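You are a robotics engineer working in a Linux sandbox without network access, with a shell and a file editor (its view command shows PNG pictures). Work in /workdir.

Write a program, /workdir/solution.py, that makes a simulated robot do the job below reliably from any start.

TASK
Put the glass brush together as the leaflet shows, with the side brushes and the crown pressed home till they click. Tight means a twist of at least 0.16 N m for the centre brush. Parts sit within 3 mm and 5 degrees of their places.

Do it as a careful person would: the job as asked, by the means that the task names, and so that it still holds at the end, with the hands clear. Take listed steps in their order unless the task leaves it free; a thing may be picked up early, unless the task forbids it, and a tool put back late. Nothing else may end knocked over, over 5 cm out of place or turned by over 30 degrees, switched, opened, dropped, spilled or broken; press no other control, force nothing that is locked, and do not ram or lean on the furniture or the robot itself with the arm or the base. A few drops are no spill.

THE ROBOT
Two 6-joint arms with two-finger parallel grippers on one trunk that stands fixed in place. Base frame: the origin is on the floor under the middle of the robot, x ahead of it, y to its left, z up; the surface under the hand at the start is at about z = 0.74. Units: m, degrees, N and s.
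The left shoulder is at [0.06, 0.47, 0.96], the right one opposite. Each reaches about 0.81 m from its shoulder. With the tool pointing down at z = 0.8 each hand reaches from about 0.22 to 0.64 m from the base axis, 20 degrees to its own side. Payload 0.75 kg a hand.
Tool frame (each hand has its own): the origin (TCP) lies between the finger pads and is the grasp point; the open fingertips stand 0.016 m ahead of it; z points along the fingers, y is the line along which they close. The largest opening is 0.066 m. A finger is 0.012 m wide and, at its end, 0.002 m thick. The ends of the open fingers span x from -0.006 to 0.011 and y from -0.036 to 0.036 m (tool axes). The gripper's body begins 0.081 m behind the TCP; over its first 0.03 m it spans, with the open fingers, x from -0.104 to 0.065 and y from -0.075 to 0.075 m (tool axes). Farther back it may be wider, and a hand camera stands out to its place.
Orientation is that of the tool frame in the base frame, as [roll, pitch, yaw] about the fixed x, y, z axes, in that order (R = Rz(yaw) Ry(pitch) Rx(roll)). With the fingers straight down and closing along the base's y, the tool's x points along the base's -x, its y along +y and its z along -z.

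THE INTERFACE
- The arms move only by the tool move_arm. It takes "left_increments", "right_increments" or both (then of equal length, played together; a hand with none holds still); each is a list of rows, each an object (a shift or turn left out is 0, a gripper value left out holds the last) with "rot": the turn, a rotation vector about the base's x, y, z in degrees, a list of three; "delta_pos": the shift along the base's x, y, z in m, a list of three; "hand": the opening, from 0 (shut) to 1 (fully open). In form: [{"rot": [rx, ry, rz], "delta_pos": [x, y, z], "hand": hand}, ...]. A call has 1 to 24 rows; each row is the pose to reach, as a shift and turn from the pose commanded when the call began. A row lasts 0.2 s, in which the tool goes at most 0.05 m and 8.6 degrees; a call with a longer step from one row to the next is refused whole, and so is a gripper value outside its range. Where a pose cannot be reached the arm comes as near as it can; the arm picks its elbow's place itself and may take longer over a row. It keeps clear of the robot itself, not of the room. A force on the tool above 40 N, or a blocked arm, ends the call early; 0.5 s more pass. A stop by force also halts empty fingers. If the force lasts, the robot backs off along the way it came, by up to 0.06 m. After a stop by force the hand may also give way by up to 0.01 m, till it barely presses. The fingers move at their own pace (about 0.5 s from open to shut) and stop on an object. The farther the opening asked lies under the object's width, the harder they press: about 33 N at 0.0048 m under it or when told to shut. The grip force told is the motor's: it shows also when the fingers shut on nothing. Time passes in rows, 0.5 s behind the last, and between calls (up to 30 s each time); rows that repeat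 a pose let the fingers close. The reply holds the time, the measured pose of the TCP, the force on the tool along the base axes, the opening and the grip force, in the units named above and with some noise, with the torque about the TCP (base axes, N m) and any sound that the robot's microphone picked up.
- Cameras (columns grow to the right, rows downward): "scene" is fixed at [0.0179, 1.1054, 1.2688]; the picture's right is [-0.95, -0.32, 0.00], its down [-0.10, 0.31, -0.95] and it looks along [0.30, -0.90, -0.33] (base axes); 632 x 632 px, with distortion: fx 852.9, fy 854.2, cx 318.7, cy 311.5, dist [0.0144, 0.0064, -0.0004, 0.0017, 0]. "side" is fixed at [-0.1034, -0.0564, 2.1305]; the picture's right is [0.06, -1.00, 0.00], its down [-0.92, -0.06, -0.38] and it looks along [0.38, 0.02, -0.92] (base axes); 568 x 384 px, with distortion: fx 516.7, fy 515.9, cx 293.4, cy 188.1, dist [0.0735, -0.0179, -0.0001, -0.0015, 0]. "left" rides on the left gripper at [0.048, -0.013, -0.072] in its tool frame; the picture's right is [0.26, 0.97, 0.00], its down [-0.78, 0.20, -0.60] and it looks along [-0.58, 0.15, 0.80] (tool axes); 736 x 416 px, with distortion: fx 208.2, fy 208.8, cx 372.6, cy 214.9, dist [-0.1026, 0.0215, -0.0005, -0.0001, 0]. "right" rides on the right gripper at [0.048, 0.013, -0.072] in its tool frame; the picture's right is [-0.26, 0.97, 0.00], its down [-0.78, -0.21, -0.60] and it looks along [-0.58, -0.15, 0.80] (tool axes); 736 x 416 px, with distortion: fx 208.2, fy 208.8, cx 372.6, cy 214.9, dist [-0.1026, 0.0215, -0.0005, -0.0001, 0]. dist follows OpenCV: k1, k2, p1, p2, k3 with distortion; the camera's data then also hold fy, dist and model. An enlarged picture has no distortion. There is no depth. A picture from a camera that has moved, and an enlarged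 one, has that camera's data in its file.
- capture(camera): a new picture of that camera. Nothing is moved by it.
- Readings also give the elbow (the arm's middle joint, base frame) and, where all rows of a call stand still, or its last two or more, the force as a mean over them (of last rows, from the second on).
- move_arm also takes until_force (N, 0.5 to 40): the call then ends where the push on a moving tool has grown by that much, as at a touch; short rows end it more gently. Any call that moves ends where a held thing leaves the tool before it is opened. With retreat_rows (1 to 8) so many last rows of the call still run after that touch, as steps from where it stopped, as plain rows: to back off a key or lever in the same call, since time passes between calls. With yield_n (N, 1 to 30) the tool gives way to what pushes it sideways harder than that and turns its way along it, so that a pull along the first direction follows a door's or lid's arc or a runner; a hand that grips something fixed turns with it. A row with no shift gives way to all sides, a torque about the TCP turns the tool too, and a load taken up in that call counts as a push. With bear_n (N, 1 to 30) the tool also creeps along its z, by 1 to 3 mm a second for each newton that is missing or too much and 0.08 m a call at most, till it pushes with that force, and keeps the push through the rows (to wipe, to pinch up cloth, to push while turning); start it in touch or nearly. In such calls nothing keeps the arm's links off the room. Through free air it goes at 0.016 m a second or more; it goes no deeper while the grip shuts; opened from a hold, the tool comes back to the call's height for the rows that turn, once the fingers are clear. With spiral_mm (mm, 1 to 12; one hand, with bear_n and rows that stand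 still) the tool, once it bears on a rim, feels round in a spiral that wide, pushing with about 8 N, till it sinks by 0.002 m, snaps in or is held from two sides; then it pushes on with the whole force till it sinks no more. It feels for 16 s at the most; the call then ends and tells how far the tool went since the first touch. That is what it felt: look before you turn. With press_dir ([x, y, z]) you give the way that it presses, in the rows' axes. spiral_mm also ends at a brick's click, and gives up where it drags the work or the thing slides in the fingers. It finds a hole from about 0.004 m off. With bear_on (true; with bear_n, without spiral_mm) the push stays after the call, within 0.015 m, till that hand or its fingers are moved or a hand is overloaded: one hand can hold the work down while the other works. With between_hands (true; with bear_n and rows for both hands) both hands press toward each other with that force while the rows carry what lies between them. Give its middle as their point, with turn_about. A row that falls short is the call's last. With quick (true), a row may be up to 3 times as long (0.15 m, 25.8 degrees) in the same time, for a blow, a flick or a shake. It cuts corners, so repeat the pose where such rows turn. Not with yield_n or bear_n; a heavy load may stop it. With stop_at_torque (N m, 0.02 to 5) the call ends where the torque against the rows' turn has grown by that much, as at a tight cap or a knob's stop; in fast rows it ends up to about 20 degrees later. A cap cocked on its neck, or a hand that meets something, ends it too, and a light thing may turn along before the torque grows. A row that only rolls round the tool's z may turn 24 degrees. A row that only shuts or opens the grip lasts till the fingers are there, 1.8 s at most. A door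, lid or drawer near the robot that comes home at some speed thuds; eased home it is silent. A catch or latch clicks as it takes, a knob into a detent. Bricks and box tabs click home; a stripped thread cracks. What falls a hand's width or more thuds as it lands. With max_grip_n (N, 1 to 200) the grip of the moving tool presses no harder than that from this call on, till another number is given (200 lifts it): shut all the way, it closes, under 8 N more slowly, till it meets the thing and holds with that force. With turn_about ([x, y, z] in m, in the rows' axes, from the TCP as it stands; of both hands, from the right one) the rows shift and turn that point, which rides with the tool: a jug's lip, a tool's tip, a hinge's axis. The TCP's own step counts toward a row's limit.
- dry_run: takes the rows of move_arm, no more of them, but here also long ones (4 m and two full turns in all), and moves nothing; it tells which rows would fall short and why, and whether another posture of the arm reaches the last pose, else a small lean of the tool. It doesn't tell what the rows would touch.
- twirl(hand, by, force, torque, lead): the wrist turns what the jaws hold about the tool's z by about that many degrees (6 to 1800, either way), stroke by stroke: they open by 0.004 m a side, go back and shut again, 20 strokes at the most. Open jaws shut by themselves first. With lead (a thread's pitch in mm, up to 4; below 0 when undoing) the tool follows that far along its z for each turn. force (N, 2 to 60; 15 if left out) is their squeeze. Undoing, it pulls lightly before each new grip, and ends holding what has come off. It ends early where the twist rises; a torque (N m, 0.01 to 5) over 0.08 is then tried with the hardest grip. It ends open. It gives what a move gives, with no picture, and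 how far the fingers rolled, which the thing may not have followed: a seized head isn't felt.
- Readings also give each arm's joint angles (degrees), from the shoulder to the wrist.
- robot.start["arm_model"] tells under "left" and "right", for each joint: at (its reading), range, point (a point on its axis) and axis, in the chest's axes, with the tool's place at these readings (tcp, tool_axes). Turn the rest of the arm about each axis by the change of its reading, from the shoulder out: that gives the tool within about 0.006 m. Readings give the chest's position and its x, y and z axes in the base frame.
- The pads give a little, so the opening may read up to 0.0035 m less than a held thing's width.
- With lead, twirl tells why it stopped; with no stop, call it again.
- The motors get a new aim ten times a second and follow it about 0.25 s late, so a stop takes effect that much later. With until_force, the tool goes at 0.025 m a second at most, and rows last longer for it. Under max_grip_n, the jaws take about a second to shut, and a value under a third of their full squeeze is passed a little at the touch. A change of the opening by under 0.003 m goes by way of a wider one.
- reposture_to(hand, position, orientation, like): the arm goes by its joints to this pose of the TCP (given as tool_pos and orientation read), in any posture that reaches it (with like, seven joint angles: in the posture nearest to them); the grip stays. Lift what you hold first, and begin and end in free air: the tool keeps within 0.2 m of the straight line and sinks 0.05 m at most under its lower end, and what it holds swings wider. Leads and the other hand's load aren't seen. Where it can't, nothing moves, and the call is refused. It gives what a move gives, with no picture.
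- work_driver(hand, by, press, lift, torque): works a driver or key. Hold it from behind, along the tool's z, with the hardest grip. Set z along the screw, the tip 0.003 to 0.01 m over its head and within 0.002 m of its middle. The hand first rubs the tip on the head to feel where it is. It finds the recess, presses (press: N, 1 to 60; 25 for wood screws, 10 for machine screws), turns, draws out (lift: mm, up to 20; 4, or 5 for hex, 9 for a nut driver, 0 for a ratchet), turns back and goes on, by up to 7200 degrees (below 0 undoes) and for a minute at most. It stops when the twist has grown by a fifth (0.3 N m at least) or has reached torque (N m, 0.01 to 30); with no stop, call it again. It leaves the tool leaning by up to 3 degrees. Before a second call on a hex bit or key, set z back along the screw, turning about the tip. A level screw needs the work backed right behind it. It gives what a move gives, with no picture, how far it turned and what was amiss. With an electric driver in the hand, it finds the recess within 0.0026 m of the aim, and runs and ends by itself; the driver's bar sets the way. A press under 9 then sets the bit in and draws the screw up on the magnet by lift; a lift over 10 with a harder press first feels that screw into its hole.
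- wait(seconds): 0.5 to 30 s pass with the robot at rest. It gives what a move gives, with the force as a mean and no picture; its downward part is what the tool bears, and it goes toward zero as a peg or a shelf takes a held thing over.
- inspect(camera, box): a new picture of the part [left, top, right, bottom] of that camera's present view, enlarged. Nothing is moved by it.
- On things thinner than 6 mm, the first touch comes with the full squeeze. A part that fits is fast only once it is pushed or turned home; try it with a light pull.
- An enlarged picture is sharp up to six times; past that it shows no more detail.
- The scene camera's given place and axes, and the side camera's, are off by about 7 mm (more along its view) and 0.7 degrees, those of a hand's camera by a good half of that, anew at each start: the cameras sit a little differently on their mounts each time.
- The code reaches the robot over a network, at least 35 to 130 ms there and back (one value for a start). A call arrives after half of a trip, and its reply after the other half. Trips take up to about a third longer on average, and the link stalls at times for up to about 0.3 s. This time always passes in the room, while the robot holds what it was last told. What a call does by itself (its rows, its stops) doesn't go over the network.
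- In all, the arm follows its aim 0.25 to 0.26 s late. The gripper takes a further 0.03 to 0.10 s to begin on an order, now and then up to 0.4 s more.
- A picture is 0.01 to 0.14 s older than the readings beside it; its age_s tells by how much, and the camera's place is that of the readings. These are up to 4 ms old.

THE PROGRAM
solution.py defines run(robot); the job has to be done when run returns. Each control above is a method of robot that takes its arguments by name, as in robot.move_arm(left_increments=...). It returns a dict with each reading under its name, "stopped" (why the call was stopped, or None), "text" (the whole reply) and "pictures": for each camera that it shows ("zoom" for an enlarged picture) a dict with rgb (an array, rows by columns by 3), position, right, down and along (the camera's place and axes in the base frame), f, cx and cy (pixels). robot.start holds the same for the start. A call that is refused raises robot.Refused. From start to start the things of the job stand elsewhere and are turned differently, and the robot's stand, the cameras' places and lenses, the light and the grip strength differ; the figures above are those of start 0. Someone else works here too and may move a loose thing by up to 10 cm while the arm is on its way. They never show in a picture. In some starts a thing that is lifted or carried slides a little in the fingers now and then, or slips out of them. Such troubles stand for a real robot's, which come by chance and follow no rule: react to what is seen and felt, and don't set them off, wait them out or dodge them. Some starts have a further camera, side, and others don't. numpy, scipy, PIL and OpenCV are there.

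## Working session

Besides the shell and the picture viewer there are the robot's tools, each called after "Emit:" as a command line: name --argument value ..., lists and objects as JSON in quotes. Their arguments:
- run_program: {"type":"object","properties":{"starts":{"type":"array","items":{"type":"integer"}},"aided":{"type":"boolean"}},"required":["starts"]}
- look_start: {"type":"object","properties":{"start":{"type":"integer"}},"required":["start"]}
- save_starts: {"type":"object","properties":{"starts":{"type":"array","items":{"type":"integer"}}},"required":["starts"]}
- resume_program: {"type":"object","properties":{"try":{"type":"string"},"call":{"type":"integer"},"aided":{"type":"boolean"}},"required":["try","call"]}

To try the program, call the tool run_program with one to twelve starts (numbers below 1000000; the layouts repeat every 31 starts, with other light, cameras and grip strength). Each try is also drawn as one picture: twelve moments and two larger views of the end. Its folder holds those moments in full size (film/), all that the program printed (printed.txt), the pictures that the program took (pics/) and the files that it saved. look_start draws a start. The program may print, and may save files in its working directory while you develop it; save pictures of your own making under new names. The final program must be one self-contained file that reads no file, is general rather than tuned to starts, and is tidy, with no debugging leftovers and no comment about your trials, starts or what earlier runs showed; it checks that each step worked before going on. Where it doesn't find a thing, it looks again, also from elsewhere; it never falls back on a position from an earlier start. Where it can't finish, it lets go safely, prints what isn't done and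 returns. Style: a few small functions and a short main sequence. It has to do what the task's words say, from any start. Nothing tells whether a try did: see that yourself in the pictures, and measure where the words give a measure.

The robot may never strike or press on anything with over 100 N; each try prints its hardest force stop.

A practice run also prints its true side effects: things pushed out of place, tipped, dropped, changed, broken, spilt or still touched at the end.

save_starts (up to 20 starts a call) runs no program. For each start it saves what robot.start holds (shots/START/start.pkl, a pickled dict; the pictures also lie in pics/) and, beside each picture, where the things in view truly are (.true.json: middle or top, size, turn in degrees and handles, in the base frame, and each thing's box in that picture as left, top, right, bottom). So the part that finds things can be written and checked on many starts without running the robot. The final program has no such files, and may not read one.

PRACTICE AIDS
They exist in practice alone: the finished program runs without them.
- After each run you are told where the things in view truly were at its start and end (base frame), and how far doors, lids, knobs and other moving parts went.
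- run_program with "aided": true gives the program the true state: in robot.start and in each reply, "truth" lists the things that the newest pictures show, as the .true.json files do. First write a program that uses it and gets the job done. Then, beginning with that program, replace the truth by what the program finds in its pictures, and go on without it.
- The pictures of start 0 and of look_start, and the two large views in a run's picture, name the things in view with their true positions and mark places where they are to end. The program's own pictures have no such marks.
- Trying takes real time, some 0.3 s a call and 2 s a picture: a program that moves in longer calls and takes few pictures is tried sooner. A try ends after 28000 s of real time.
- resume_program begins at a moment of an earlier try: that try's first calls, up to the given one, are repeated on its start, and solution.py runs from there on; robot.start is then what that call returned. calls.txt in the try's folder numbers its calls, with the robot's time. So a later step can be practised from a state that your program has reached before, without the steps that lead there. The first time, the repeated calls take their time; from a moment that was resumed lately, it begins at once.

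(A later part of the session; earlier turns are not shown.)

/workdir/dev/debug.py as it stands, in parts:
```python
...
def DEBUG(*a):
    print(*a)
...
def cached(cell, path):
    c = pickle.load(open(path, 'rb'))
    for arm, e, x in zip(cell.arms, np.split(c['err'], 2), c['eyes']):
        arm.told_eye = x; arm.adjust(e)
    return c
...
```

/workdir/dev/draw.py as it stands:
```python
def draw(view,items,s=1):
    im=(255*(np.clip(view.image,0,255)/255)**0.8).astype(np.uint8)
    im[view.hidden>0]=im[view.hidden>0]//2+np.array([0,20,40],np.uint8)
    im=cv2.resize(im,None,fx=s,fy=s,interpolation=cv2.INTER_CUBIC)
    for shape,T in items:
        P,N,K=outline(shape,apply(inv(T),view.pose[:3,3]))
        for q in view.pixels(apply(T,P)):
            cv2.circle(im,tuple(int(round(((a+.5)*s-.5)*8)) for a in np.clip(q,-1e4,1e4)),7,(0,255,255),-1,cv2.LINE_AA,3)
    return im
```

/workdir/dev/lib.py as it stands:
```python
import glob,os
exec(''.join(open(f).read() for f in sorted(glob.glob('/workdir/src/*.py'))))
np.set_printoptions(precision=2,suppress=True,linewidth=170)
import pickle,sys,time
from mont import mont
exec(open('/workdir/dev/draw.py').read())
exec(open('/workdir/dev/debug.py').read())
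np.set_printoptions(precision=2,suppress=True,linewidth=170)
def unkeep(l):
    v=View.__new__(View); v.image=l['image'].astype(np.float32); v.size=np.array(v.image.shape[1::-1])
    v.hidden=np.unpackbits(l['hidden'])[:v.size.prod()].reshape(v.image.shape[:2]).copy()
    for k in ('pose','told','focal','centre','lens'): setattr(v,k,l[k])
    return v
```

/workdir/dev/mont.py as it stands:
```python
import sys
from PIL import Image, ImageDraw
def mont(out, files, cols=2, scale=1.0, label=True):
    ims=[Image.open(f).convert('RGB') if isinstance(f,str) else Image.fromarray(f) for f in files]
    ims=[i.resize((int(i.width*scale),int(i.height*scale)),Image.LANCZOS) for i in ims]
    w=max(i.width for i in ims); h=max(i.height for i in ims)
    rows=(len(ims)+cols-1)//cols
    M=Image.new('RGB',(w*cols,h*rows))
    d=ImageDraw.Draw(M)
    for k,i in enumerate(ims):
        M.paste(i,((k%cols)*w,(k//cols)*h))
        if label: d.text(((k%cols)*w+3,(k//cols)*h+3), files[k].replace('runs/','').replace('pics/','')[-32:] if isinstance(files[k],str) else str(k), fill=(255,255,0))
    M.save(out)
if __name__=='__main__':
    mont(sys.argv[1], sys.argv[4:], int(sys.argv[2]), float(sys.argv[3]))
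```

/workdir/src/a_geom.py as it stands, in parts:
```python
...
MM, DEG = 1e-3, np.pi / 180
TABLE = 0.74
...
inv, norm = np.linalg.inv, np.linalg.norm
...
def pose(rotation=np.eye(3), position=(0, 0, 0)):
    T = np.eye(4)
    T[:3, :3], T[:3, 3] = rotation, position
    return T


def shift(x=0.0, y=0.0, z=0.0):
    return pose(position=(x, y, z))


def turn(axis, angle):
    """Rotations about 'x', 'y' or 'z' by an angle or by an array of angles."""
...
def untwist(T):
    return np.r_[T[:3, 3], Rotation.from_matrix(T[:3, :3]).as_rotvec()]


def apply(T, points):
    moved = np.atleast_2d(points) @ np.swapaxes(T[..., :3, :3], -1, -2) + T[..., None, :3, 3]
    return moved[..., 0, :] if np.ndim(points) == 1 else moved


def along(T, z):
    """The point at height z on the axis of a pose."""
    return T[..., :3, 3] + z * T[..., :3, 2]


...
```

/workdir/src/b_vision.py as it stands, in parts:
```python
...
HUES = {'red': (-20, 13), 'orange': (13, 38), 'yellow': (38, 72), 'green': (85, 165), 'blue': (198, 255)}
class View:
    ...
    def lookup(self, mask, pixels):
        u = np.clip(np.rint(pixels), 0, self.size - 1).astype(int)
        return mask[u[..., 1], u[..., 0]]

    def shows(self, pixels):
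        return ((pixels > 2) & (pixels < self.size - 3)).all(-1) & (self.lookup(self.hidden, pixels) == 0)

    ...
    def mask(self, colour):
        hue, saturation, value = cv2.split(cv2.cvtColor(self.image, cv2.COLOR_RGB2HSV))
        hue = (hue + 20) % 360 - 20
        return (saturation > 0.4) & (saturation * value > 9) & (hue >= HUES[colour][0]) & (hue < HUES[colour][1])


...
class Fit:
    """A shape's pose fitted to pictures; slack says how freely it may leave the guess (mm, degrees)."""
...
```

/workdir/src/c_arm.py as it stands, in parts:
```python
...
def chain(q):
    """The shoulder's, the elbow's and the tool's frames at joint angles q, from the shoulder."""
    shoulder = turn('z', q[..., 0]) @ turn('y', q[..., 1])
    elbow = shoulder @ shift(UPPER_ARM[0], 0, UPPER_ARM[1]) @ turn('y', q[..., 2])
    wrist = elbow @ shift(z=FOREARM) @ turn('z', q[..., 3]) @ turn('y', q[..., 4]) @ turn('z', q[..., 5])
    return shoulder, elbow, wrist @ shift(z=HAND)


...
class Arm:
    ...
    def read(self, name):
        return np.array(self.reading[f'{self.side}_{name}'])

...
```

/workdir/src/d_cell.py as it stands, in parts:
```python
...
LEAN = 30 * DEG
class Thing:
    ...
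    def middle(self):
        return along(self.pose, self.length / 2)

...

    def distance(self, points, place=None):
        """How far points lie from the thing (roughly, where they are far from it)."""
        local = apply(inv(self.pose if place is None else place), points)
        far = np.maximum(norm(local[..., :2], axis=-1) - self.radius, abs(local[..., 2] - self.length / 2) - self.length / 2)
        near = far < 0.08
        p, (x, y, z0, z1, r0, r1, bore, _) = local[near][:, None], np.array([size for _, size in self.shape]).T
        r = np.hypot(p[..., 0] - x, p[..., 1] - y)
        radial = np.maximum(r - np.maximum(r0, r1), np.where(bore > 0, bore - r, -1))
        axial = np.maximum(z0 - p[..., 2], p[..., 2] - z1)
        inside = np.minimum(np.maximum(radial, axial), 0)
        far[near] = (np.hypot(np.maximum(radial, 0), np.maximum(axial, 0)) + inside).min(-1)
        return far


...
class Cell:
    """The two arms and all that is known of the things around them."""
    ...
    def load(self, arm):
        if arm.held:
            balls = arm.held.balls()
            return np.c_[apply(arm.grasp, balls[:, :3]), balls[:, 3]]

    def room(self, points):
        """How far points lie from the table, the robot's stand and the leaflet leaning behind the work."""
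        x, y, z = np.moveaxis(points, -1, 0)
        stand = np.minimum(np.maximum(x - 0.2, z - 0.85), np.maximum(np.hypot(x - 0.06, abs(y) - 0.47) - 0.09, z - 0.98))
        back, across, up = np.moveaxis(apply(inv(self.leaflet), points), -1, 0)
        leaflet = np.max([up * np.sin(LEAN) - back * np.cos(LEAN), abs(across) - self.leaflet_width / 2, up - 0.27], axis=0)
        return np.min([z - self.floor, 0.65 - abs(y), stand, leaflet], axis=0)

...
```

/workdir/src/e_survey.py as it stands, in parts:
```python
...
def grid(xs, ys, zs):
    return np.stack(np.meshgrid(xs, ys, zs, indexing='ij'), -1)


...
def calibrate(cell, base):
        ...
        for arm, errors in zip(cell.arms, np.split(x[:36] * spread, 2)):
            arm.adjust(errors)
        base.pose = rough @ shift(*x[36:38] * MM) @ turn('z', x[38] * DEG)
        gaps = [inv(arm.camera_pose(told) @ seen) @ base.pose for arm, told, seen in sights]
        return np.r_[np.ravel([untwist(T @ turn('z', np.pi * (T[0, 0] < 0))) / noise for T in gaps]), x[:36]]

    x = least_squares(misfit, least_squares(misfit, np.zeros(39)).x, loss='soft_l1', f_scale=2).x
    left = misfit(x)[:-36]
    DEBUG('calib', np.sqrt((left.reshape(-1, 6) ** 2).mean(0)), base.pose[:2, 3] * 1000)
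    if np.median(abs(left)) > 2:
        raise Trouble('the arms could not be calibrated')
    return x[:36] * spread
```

```bash
cd /workdir; python3 - <<'EOF'
s=open('src/e_survey.py').read()
s=s.replace('''    DEBUG('calib', np.sqrt((left.reshape(-1, 6) ** 2).mean(0)), base.pose[:2, 3] * 1000)\n''','')
s+='''

def find_leaflet(views):
    """The foot of the leaning plane on which the pictures' prints agree best."""
    greys = [np.log(view.image.mean(2) + 20) for view in views]
    prints = [np.clip(cv2.GaussianBlur(g, (0, 0), 1.5) - cv2.GaussianBlur(g, (0, 0), 5), -0.15, 0.15) for g in greys]
    sheet = grid([0], np.arange(-0.5, 0.4, 0.008), np.arange(0.02, 0.29, 0.008))[0]

    def match(x, yaw):
        place = shift(x, 0, TABLE) @ turn('z', yaw)
        pixels = [view.pixels(apply(place @ turn('y', LEAN), sheet)) for view in views]
        shown = np.array([view.shows(p) for view, p in zip(views, pixels)])
        values = shown * [view.lookup(image, p) for view, image, p in zip(views, prints, pixels)]
        agree = (values.sum(0) ** 2 - (values ** 2).sum(0)) / (shown.sum(0) * (shown.sum(0) - 1) + 2)
        agree = np.convolve(agree.sum(1), np.hanning(54) ** 0.1, 'same')
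        return agree.max(), place @ shift(y=sheet[agree.argmax(), 0, 1])

    return max((match(x, yaw) for x in np.arange(0.48, 0.8, 0.006) for yaw in np.arange(-20, 21, 2) * DEG),
               key=lambda found: found[0])[1]


def colour_evidence(views, colour, points):
    """How well the pictures agree that points have a colour (1) instead of being empty (-1)."""
    votes, count = np.zeros(points.shape[:-1], np.float32), 2
    for view in views:
        pixels = view.pixels(points)
        vote = np.where(view.mask(colour), 1, np.any([view.mask(other) for other in HUES], 0) - 1.0)
        shown = view.shows(pixels)
        votes, count = votes + shown * view.lookup(vote, pixels), count + shown
    return votes / count


def resting_poses(thing):
    """The ways in which a part may stand or lie on the table, with its middle over the origin."""
    if thing.name == 'guide ring':
        return [shift(z=TABLE + 7 * MM) @ turn('z', yaw) for yaw in np.arange(0, 90, 10) * DEG]
    centred = shift(z=-thing.length / 2)
    return [shift(z=TABLE + 3 * MM + thing.length / 2) @ turn('x', flip) @ centred for flip in (0, np.pi)] + [
        shift(z=TABLE + 3 * MM + thing.radius) @ turn('z', yaw) @ turn('x', np.pi / 2) @ centred
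        for yaw in np.arange(0, 360, 12) * DEG]


def core_points(thing):
    """Points spread through the coloured bulk of a part."""
    points = grid(*[np.arange(-0.072, 0.073, 0.006)] * 2, np.arange(0.004, thing.length, 0.006)).reshape(-1, 3)
    points = points[thing.distance(points, np.eye(4), coloured=True) < -2 * MM]
    return points[np.linspace(0, len(points) - 1, 60).astype(int)]


def reversed_pose(thing, place):
    return place @ shift(z=thing.length / 2) @ turn('x', np.pi) @ shift(z=-thing.length / 2)


def find_parts(cell, views, name, count):
    """Seeks so many loose parts of one kind: by colour in space first, then by their outlines."""
    model, step = Thing(name, np.eye(4)), 6 * MM
    space = grid(np.arange(0.1, 0.8, step), np.arange(-0.75, 0.6, step), np.arange(0.746, 0.92, step))
    evidence = colour_evidence(views, next(colour for colour, _ in model.shape if colour in HUES), space)
    evidence[cell.behind_leaflet(space) < 5 * MM] = -0.3
    poses, core, found = resting_poses(model), core_points(model), []
    cells = np.rint((apply(np.array(poses), core) - (0, 0, 0.746)) / step).astype(int).clip(-99, space.shape[2] - 1)
    scores = np.array([np.mean([np.roll(evidence[:, :, k], (-i, -j), (0, 1)) for i, j, k in each], 0) for each in cells])
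    for thing in cell.things:
        scores[:, thing.distance(space[:, :, 4]) < 5 * MM] = -1
    while len(found) < count and scores.max() > 0.05:
        k, i, j = np.unravel_index(scores.argmax(), scores.shape)
        guess = shift(*space[i, j, 0, :2]) @ poses[k]
        fit = max((Fit(views, model.shape, place, (8, 8, 8, 8, 8, 15), 10) for place in (guess, reversed_pose(model, guess))),
                  key=lambda fit: fit.score)
        DEBUG(name, 'template %.2f' % scores.max(), 'fit %.2f %.0f' % (fit.score, fit.support))
        scores[:, model.distance(space[:, :, 4], guess) < 0.02] = -1
        scores[:, norm(space[:, :, 0, :2] - space[i, j, 0, :2], axis=-1) < 0.04] = -1
        if fit.score > 0.25:
            found.append(Thing(name, fit.pose))
    return found
'''
open('src/e_survey.py','w').write(s)
s=open('src/d_cell.py').read()
s=s.replace('''    def distance(self, points, place=None):''','''    def distance(self, points, place=None, coloured=False):''')
s=s.replace('''        p, (x, y, z0, z1, r0, r1, bore, _) = local[near][:, None], np.array([size for _, size in self.shape]).T
''','''        sizes = np.array([size for colour, size in self.shape if colour in HUES or not coloured])
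        p, (x, y, z0, z1, r0, r1, bore, _) = local[near][:, None], sizes.T
''')
s=s.replace('''    def room(self, points):''','''    def behind_leaflet(self, points):
        back, across, up = np.moveaxis(apply(inv(self.leaflet), points), -1, 0)
        return np.max([up * np.sin(LEAN) - back * np.cos(LEAN), abs(across) - self.leaflet_width / 2, up - 0.27], axis=0)

    def room(self, points):''')
s=s.replace('''        back, across, up = np.moveaxis(apply(inv(self.leaflet), points), -1, 0)
        leaflet = np.max([up * np.sin(LEAN) - back * np.cos(LEAN), abs(across) - self.leaflet_width / 2, up - 0.27], axis=0)
        return np.min([z - self.floor, 0.65 - abs(y), stand, leaflet], axis=0)''','''        return np.min([z - self.floor, 0.65 - abs(y), stand, self.behind_leaflet(points)], axis=0)''')
open('src/d_cell.py','w').write(s)
EOF
cat >> dev/lib.py <<'EOF'
import json
def truth(s):
    seen={}
    for f in glob.glob(f'/workdir/shots/{s}/**/*.true.json',recursive=True):
        j=json.load(open(f))
        for t in (j if isinstance(j,list) else j['things']): seen[(t['name'],tuple(t['centre']))]=t
    return list(seen.values())
class Fake:
    def __init__(s,n): s.start=pickle.load(open(f'/workdir/shots/{n}/start.pkl','rb'))
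EOF
cat > dev/d2.py <<'EOF'
from lib import *
for s in map(int,sys.argv[1:]):
    views=[unkeep(l) for l in pickle.load(open(f'runs/015_start{s}/log.pkl','rb'))]
    cell=Cell(Fake(s)); c=cached(cell,f'runs/015_start{s}/cal.pkl'); cell.things=[Thing('base',c['base'])]
    t0=time.time(); cell.leaflet=find_leaflet(views); cell.leaflet_width=0.48; T=truth(s)
    print('==',s,(cell.leaflet@shift(0.096))[:2,3]*1000,[t['centre'] for t in T if 'leaflet' in t['name']])
    for name,n in [('centre brush',1),('crown',1),('red brush',2),('blue brush',2),('guide ring',1)]:
        f=find_parts(cell,views,name,n); cell.things+=f
        for th in f:
            t=min(T,key=lambda t:norm(t['centre']-th.middle()))
            print('      ',t['name'],(th.middle()-t['centre'])/MM,'axis',th.pose[:3,2],'yaw',t['yaw'],t['tilt'])
    print('time',time.time()-t0)
    pickle.dump(dict(things=[(t.name,t.pose) for t in cell.things],leaflet=cell.leaflet),open(f'runs/015_start{s}/things.pkl','wb'))
    mont(f'/tmp/d{s}.png',[draw(v,[(t.shape,t.pose) for t in cell.things]) for v in views],2,1)
EOF
export PYTHONPATH=$PYTHONPATH:dev OMP_NUM_THREADS=1 OPENBLAS_NUM_THREADS=1; (python3 dev/d2.py 0 1 2 3 > /tmp/o1 2>&1 &  python3 dev/d2.py 4 5 6 7 > /tmp/o2 2>&1; wait); cat /tmp/o1 /tmp/o2
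```

```text
== 0 [ 720. -156.] []
centre brush template 0.27 fit 0.40 465
       centre brush [ 2.42 -2.61 -0.04] axis [-0.01  0.02  1.  ] yaw 56.0 0
crown template 0.55 fit 0.38 169
       crown brush [0.96 0.64 0.7 ] axis [-0.02  0.2   0.98] yaw 101.0 0
red brush template 0.62 fit 0.48 639
red brush template 0.39 fit 0.36 197
       side brush [ 1.06 -1.24  1.48] axis [ 0.99  0.15 -0.  ] yaw 98.0 90
       side brush [ 1.43 -0.4  -2.12] axis [-0.03 -0.    1.  ] yaw -31.0 0
blue brush template 0.65 fit 0.51 596
blue brush template 0.61 fit 0.40 323
       side brush [ 1.25 -1.91  0.34] axis [-0.98  0.18  0.  ] yaw 79.0 90
       side brush [ 2.45 -0.1   0.67] axis [-0.03 -0.01  1.  ] yaw -153.0 0
guide ring template 0.67 fit 0.71 1206
       guide ring [ 1.86 -1.59  1.02] axis [-0.01  0.01 -1.  ] yaw 84.0 0
time 11.887897968292236
== 1 [695.2  -69.71] [[0.698, -0.061, 0.873]]
centre brush template 0.56 fit 0.44 660
       centre brush [ 1.84 -1.66 -0.12] axis [ 0.98 -0.2  -0.  ] yaw -101.0 90
crown template 0.51 fit 0.43 176
       crown brush [ 2.9  -2.97 -3.54] axis [-0.01 -0.07  1.  ] yaw 121.0 0
red brush template 0.61 fit 0.53 377
red brush template 0.59 fit 0.44 414
       side brush [ 4.35 -1.37  0.86] axis [-0.03  0.01  1.  ] yaw 18.0 0
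       side brush [ 2.51 -0.72  1.48] axis [-0.03  1.   -0.09] yaw -177.0 90
blue brush template 0.68 fit 0.58 568
blue brush template 0.51 fit 0.52 280
       side brush [ 1.82 -0.37  0.39] axis [0.   0.01 1.  ] yaw -63.0 0
       side brush [3.55 0.13 1.73] axis [-0.02 -0.02  1.  ] yaw -95.0 0
guide ring template 0.68 fit 0.81 1203
       guide ring [ 1.15 -0.22 -0.07] axis [ 0.    0.1  -0.99] yaw 130.0 6
time 12.361834049224854
== 2 [ 756.24 -175.76] []
centre brush template 0.52 fit 0.50 656
       centre brush [-5.31 -2.4   0.24] axis [-0.  0.  1.] yaw 116.0 0
crown template 0.67 fit 0.45 274
       crown brush [-5.71 -3.64 -1.92] axis [-0.08 -0.13  0.99] yaw 88.0 0
red brush template 0.54 fit 0.54 332
red brush template 0.49 fit 0.54 269
       side brush [-2.69 -0.64  1.54] axis [-0.02 -0.02  1.  ] yaw -116.0 0
       side brush [-2.81 -3.05  0.63] axis [-0.02  0.02  1.  ] yaw 12.0 0
blue brush template 0.58 fit 0.57 332
blue brush template 0.56 fit 0.46 273
       side brush [-3.72 -1.06  0.72] axis [-0.02 -0.    1.  ] yaw 170.0 0
       side brush [-3.56 -0.19 -0.04] axis [ 0. -0.  1.] yaw -176.0 0
guide ring template 0.67 fit 0.49 691
       guide ring [-5.79 -3.79 -0.33] axis [-0.08  0.08 -0.99] yaw -120.0 7
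time 12.594650745391846
== 3 [ 677.68 -204.5 ] [[0.677, -0.2, 0.873]]
centre brush template 0.44 fit 0.50 632
       centre brush [ 2.26 -4.37  0.46] axis [-0.  0.  1.] yaw 1.0 0
crown template 0.64 fit 0.47 278
       crown brush [ 2.46 -5.7  -1.12] axis [-0.05 -0.06  1.  ] yaw 109.0 0
red brush template 0.65 fit 0.57 425
red brush template 0.58 fit 0.51 331
       side brush [ 4.87 -5.11  1.01] axis [-0.    0.02  1.  ] yaw -21.0 0
       side brush [ 6.16 -3.53  2.79] axis [-0.02 -0.02  1.  ] yaw -63.0 0
blue brush template 0.64 fit 0.52 485
blue brush template 0.61 fit 0.53 595
       side brush [ 6.01 -3.95 -0.55] axis [-0.52 -0.86  0.02] yaw -30.0 90
       side brush [ 4.67 -4.58  1.21] axis [0.38 0.92 0.13] yaw 158.0 82
guide ring template 0.61 fit 0.46 628
       guide ring [ 0.46 -5.04 -0.29] axis [ 0.03  0.09 -1.  ] yaw -36.0 6
time 15.160953521728516
== 4 [656.57 -73.68] [[0.654, -0.073, 0.873]]
centre brush template 0.41 fit 0.47 736
       centre brush [ 2.54 -4.44 -0.77] axis [-0.    0.01  1.  ] yaw 24.0 0
crown template 0.57 fit 0.50 147
       crown brush [ 0.12 -4.26 -2.59] axis [-0.02 -0.15  0.99] yaw -51.0 0
red brush template 0.67 fit 0.46 515
red brush template 0.40 fit 0.43 214
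       side brush [ 4.94 -3.54  1.03] axis [0.   0.02 1.  ] yaw -136.0 0
       side brush [ 6.13 -2.81  7.51] axis [-0.03 -0.02  1.  ] yaw -34.0 0
blue brush template 0.68 fit 0.54 671
blue brush template 0.54 fit 0.43 460
       side brush [ 5.74 -5.11  2.09] axis [-0.02  1.   -0.02] yaw -177.0 90
       side brush [ 5.9  -3.62  1.13] axis [-0.02  0.01  1.  ] yaw 162.0 0
guide ring template 0.66 fit 0.73 1030
       guide ring [-0.93 -3.78 -1.08] axis [-0.   -0.01  1.  ] yaw -80.0 1
time 12.345542192459106
== 5 [ 643.3  -101.04] [[0.642, -0.095, 0.873]]
centre brush template 0.46 fit 0.49 532
       centre brush [ 4.4  -1.39  1.14] axis [-0.  0.  1.] yaw 101.0 0
crown template 0.49 fit 0.46 102
       crown brush [ 3.48 -0.04  1.  ] axis [-0.02  0.15  0.99] yaw 44.0 0
red brush template 0.66 fit 0.51 524
red brush template 0.61 fit 0.51 515
       side brush [ 4.75 -0.68  0.74] axis [-0.  0.  1.] yaw -19.0 0
       side brush [ 5.13 -0.42  1.33] axis [ 0.98  0.21 -0.01] yaw 102.0 90
blue brush template 0.61 fit 0.54 354
blue brush template 0.60 fit 0.47 380
       side brush [ 4.54 -0.48  0.79] axis [0. 0. 1.] yaw 81.0 0
       side brush [ 4.05 -0.52  0.36] axis [ 0.01 -0.01  1.  ] yaw -53.0 0
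guide ring template 0.61 fit 0.70 861
       guide ring [ 4.59 -1.2   1.38] axis [ 0.01  0.   -1.  ] yaw 67.0 0
time 12.284289836883545
== 6 [760.37 -77.66] []
centre brush template 0.52 fit 0.48 555
       centre brush [ 6.53 -0.51 -0.17] axis [-0.01  0.02  1.  ] yaw 83.0 0
crown template 0.63 fit 0.47 205
       crown brush [ 7.58 -1.65  0.15] axis [ 0.31 -0.14 -0.94] yaw -56.0 0
red brush template 0.63 fit 0.53 392
red brush template 0.40 fit 0.47 249
       side brush [ 6.58  1.47 -0.63] axis [-0.01 -0.02  1.  ] yaw 169.0 0
       side brush [ 8.45  5.74 -3.12] axis [-0.01 -0.03  1.  ] yaw -27.0 0
blue brush template 0.59 fit 0.47 490
blue brush template 0.58 fit 0.45 384
       side brush [7.32 1.11 0.27] axis [ 0.57 -0.82  0.06] yaw 34.0 87
       side brush [ 9.17  1.93 -0.25] axis [-0.03 -0.01  1.  ] yaw 86.0 0
guide ring template 0.68 fit 0.72 1088
       guide ring [ 5.45 -0.35  1.02] axis [-0.01  0.   -1.  ] yaw 75.0 1
time 11.773433208465576
== 7 [ 756.19 -117.44] []
centre brush template 0.45 fit 0.43 631
       centre brush [-0.32 -7.86  0.09] axis [-0.01  0.02  1.  ] yaw -5.0 0
crown template 0.54 fit 0.41 122
       crown brush [-3.89 -5.56 -0.31] axis [-0.14 -0.17 -0.98] yaw 17.0 0
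red brush template 0.67 fit 0.49 609
red brush template 0.64 fit 0.46 610
       side brush [ 4.6  -4.63  0.38] axis [ 0.43  0.9  -0.04] yaw -24.0 90
       side brush [ 2.19 -4.06  1.63] axis [-0.57 -0.82 -0.02] yaw -34.0 92
blue brush template 0.62 fit 0.52 455
blue brush template 0.55 fit 0.45 371
       side brush [ 3.06 -6.83  0.94] axis [-0.02  0.02  1.  ] yaw 27.0 0
       side brush [ 4.24 -3.8   0.95] axis [-0.01 -0.02  1.  ] yaw -140.0 0
guide ring template 0.64 fit 0.72 913
       guide ring [-1.71 -5.61  0.71] axis [-0.1  -0.02 -0.99] yaw -172.0 7
time 14.992958545684814
```

```bash
cd /workdir; cat > dev/k1.py <<'EOF'
from lib import *
def jac(q):
    T=chain(q)[2]; J=[]
    for k in range(6):
        d=np.zeros(6); d[k]=1e-5; U=chain(q+d)[2]
        J.append(np.r_[(U-T)[:3,3],untwist(U@inv(T))[3:]]/1e-5)
    return np.array(J).T
for run in ['015_start0','015_start1','015_start2','015_start3','014_start0']:
  C=pickle.load(open(f'runs/{run}/calls.pkl','rb'))
  for side in ('left','right'):
    c=[x for x in C if x['side']==side and not x['stopped'] and x['control']=='move_arm']
    if len(c)<15: continue
    tau=np.array([jac(x['q']).T@np.r_[x['force'],x['moment']] for x in c]); d=np.array([x['aim']-x['q'] for x in c])
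    q=np.array([x['q'] for x in c]); reach=norm(along(chain(q)[2],-0.12)[:,:2],axis=1)
    out=[]
    for j in range(6):
        A=np.c_[d[:,j],np.ones(len(c)),reach,np.sin(q[:,1]+q[:,2])] if j in(1,2) else np.c_[d[:,j],np.ones(len(c))]
        x,*_=np.linalg.lstsq(A,tau[:,j],rcond=None); out.append('K%.0f(r%.2f/%.2f)'%(x[0],np.std(tau[:,j]-A@x),np.std(tau[:,j])))
    print(run,side,len(c),*out)
EOF
export PYTHONPATH=$PYTHONPATH:dev; python3 dev/k1.py; cat dev/x4.py; cat runs/014_start0/printed.txt | cut -c1-200 | head -50
```

```text
015_start0 left 30 K-32(r0.91/0.93) K13(r0.95/1.04) K45(r2.58/3.01) K-5(r0.22/0.22) K-61(r2.06/2.20) K-2(r0.04/0.04)
015_start0 right 32 K-54(r0.87/0.91) K29(r0.75/0.94) K-93(r2.39/2.91) K-12(r0.27/0.28) K-8(r2.07/2.08) K-2(r0.03/0.04)
015_start1 left 30 K-8(r1.06/1.06) K27(r0.71/0.93) K-152(r2.22/2.99) K-6(r0.25/0.25) K8(r2.16/2.16) K-1(r0.03/0.04)
015_start1 right 28 K-55(r0.71/0.75) K44(r0.53/0.90) K-261(r1.73/3.15) K-4(r0.29/0.29) K191(r1.52/2.01) K-1(r0.04/0.04)
015_start2 left 29 K10(r0.88/0.88) K-2(r1.01/1.04) K6(r2.43/2.65) K-4(r0.19/0.19) K-49(r1.95/2.02) K-1(r0.04/0.04)
015_start2 right 30 K-7(r0.94/0.94) K36(r0.54/0.88) K-180(r2.12/3.17) K-6(r0.31/0.31) K58(r1.95/1.99) K0(r0.03/0.03)
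015_start3 left 29 K-93(r0.81/0.88) K33(r0.68/0.85) K-181(r1.90/2.86) K1(r0.20/0.20) K28(r2.02/2.04) K-2(r0.04/0.04)
015_start3 right 31 K7(r0.76/0.76) K25(r0.75/0.98) K-186(r2.13/3.03) K-2(r0.27/0.27) K-25(r2.01/2.02) K-3(r0.04/0.04)
014_start0 right 103 K-37(r0.41/0.42) K37(r1.72/1.75) K85(r2.73/2.84) K-22(r0.15/0.17) K-78(r1.91/1.97) K-11(r0.05/0.12)
def run(robot):
    try:
        cell,base=setup(robot,'/workdir/dev/cal0.pkl'); L,R=cell.arms; cell.wall=0.62
        for arm in cell.arms: cell.travel(arm,rest_posture(arm))
        th=put_centre(cell,base,L,R); watch(cell,L,base,th); print('calls',len(CALLS))
        az=np.arange(0,360,5)*DEG
        for k in range(7):
            Ts=th.pose@grasp_pose(0.150,0,0,6*MM,az)@shift(2*MM); q=R.solve(Ts); T=Ts[np.argmin(abs(q[:,5]+90*DEG))]
            R.drive(between(R.q,R.solve(T))); R.glide(T,3); R.grip(0); M=[]
            for j in range(6):
                path=np.array([th.pose@turn('z',-(30*j+a)*DEG)@shift(z=-1*MM)@inv(th.pose)@T for a in np.linspace(6,30,5)])
                R.drive(R.solve(path),learn=0); M.append(R.read('moment')[2])
                if extra(R): print(extra(R))
            print(k,'w%.1f'%(R.read('width')/MM),'M',np.array(M).round(2).tolist(),(R.tool()-path[-1])[:3,3]/MM,end=' '); R.grip(0.045); watch(cell,L,base,th)
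    except Exception: traceback.print_exc()
    SAVE()
locate centre brush moved [-0.3 -3.5 -0.4] [-0.1 -0.2 -0. ] score 0.55 doubt 0.12 0.12
best 9 0.012 [23.9 48.4 45.2  4.8 87.8 62.2]
grip t41 [ 0.5  0.  -0.8] F [-4.1 -2.6  0.1] M [0.08, 0.0, -0.05] w28.7 
best 11 0.023 [43.5 44.4 41.8  4.9 95.1 68.4]
locate centre brush moved [2.2 0.9 0.3] [ 1.4 -3.7  0. ] score 0.63 doubt 0.65 1.47
best 19 0.023 [45.6 40.8 50.5  1.7 88.  -9.3]
hover t65 [-0.3  0.2  4.7] F [-0.9 -0.7 -3.7] M [0.05, -0.09, 0.01] w28.7 
down t67 [ -0.4   0.4 -10. ] F [-0.5 -1.2 -2.3] M [0.31, -0.18, 0.01] w28.7 
 base [-0.1  0.4] yaw 0.0 s0.79 brush z 34.8 tilt [-0.1 -1.2]
calls 24
0 w28.3 M [0.1, 0.05, 0.01, 0.11, 0.06, 0.05] [ 0.7 -1.5  1.3]  base [-0.1  0.5] yaw 0.0 s0.79 brush z 34.3 tilt [-0.1 -0.9]
1 w28.3 M [0.05, 0.06, 0.06, 0.04, 0.08, 0.01] [-0.5 -1.1 -0.3]  base [-1.5  1.2] yaw -2.1 s0.79 brush z 33.4 tilt [-0.1 -1. ]
2 w28.3 M [0.13, -0.04, 0.03, -0.04, 0.0, 0.05] [ 1.1 -2.4  0.3]  base [-1.5  1.2] yaw -2.1 s0.79 brush z 32.6 tilt [-0.1 -0.9]
3 w28.3 M [0.05, -0.02, 0.04, 0.07, 0.08, -0.01] [ 0.5 -1.4 -1.6]  base [-1.6  1.3] yaw -2.2 s0.79 brush z 31.9 tilt [-0.  -0.7]
4 w28.3 M [0.08, 0.08, 0.12, 0.05, 0.07, 0.04] [ 0.2 -1.1  0.7]  base [-2.1  2. ] yaw -2.8 s0.78 brush z 31.2 tilt [-0.1 -0.4]
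5 w28.3 M [0.09, 0.1, 0.08, 0.08, 0.05, 0.3] [-1.   0.3 -0.1]  base [-4.1  4.4] yaw -5.3 s0.78 brush z 30.5 tilt [-0.  -0.2]
6 w28.7 M [0.4, 0.69, 0.51, 0.26, 0.61, 0.48] [-0.5 -0.5 -0.9]  base [-5.   6.2] yaw -12.0 s0.78 brush z 30.3 tilt [-0.1 -0.5]
```

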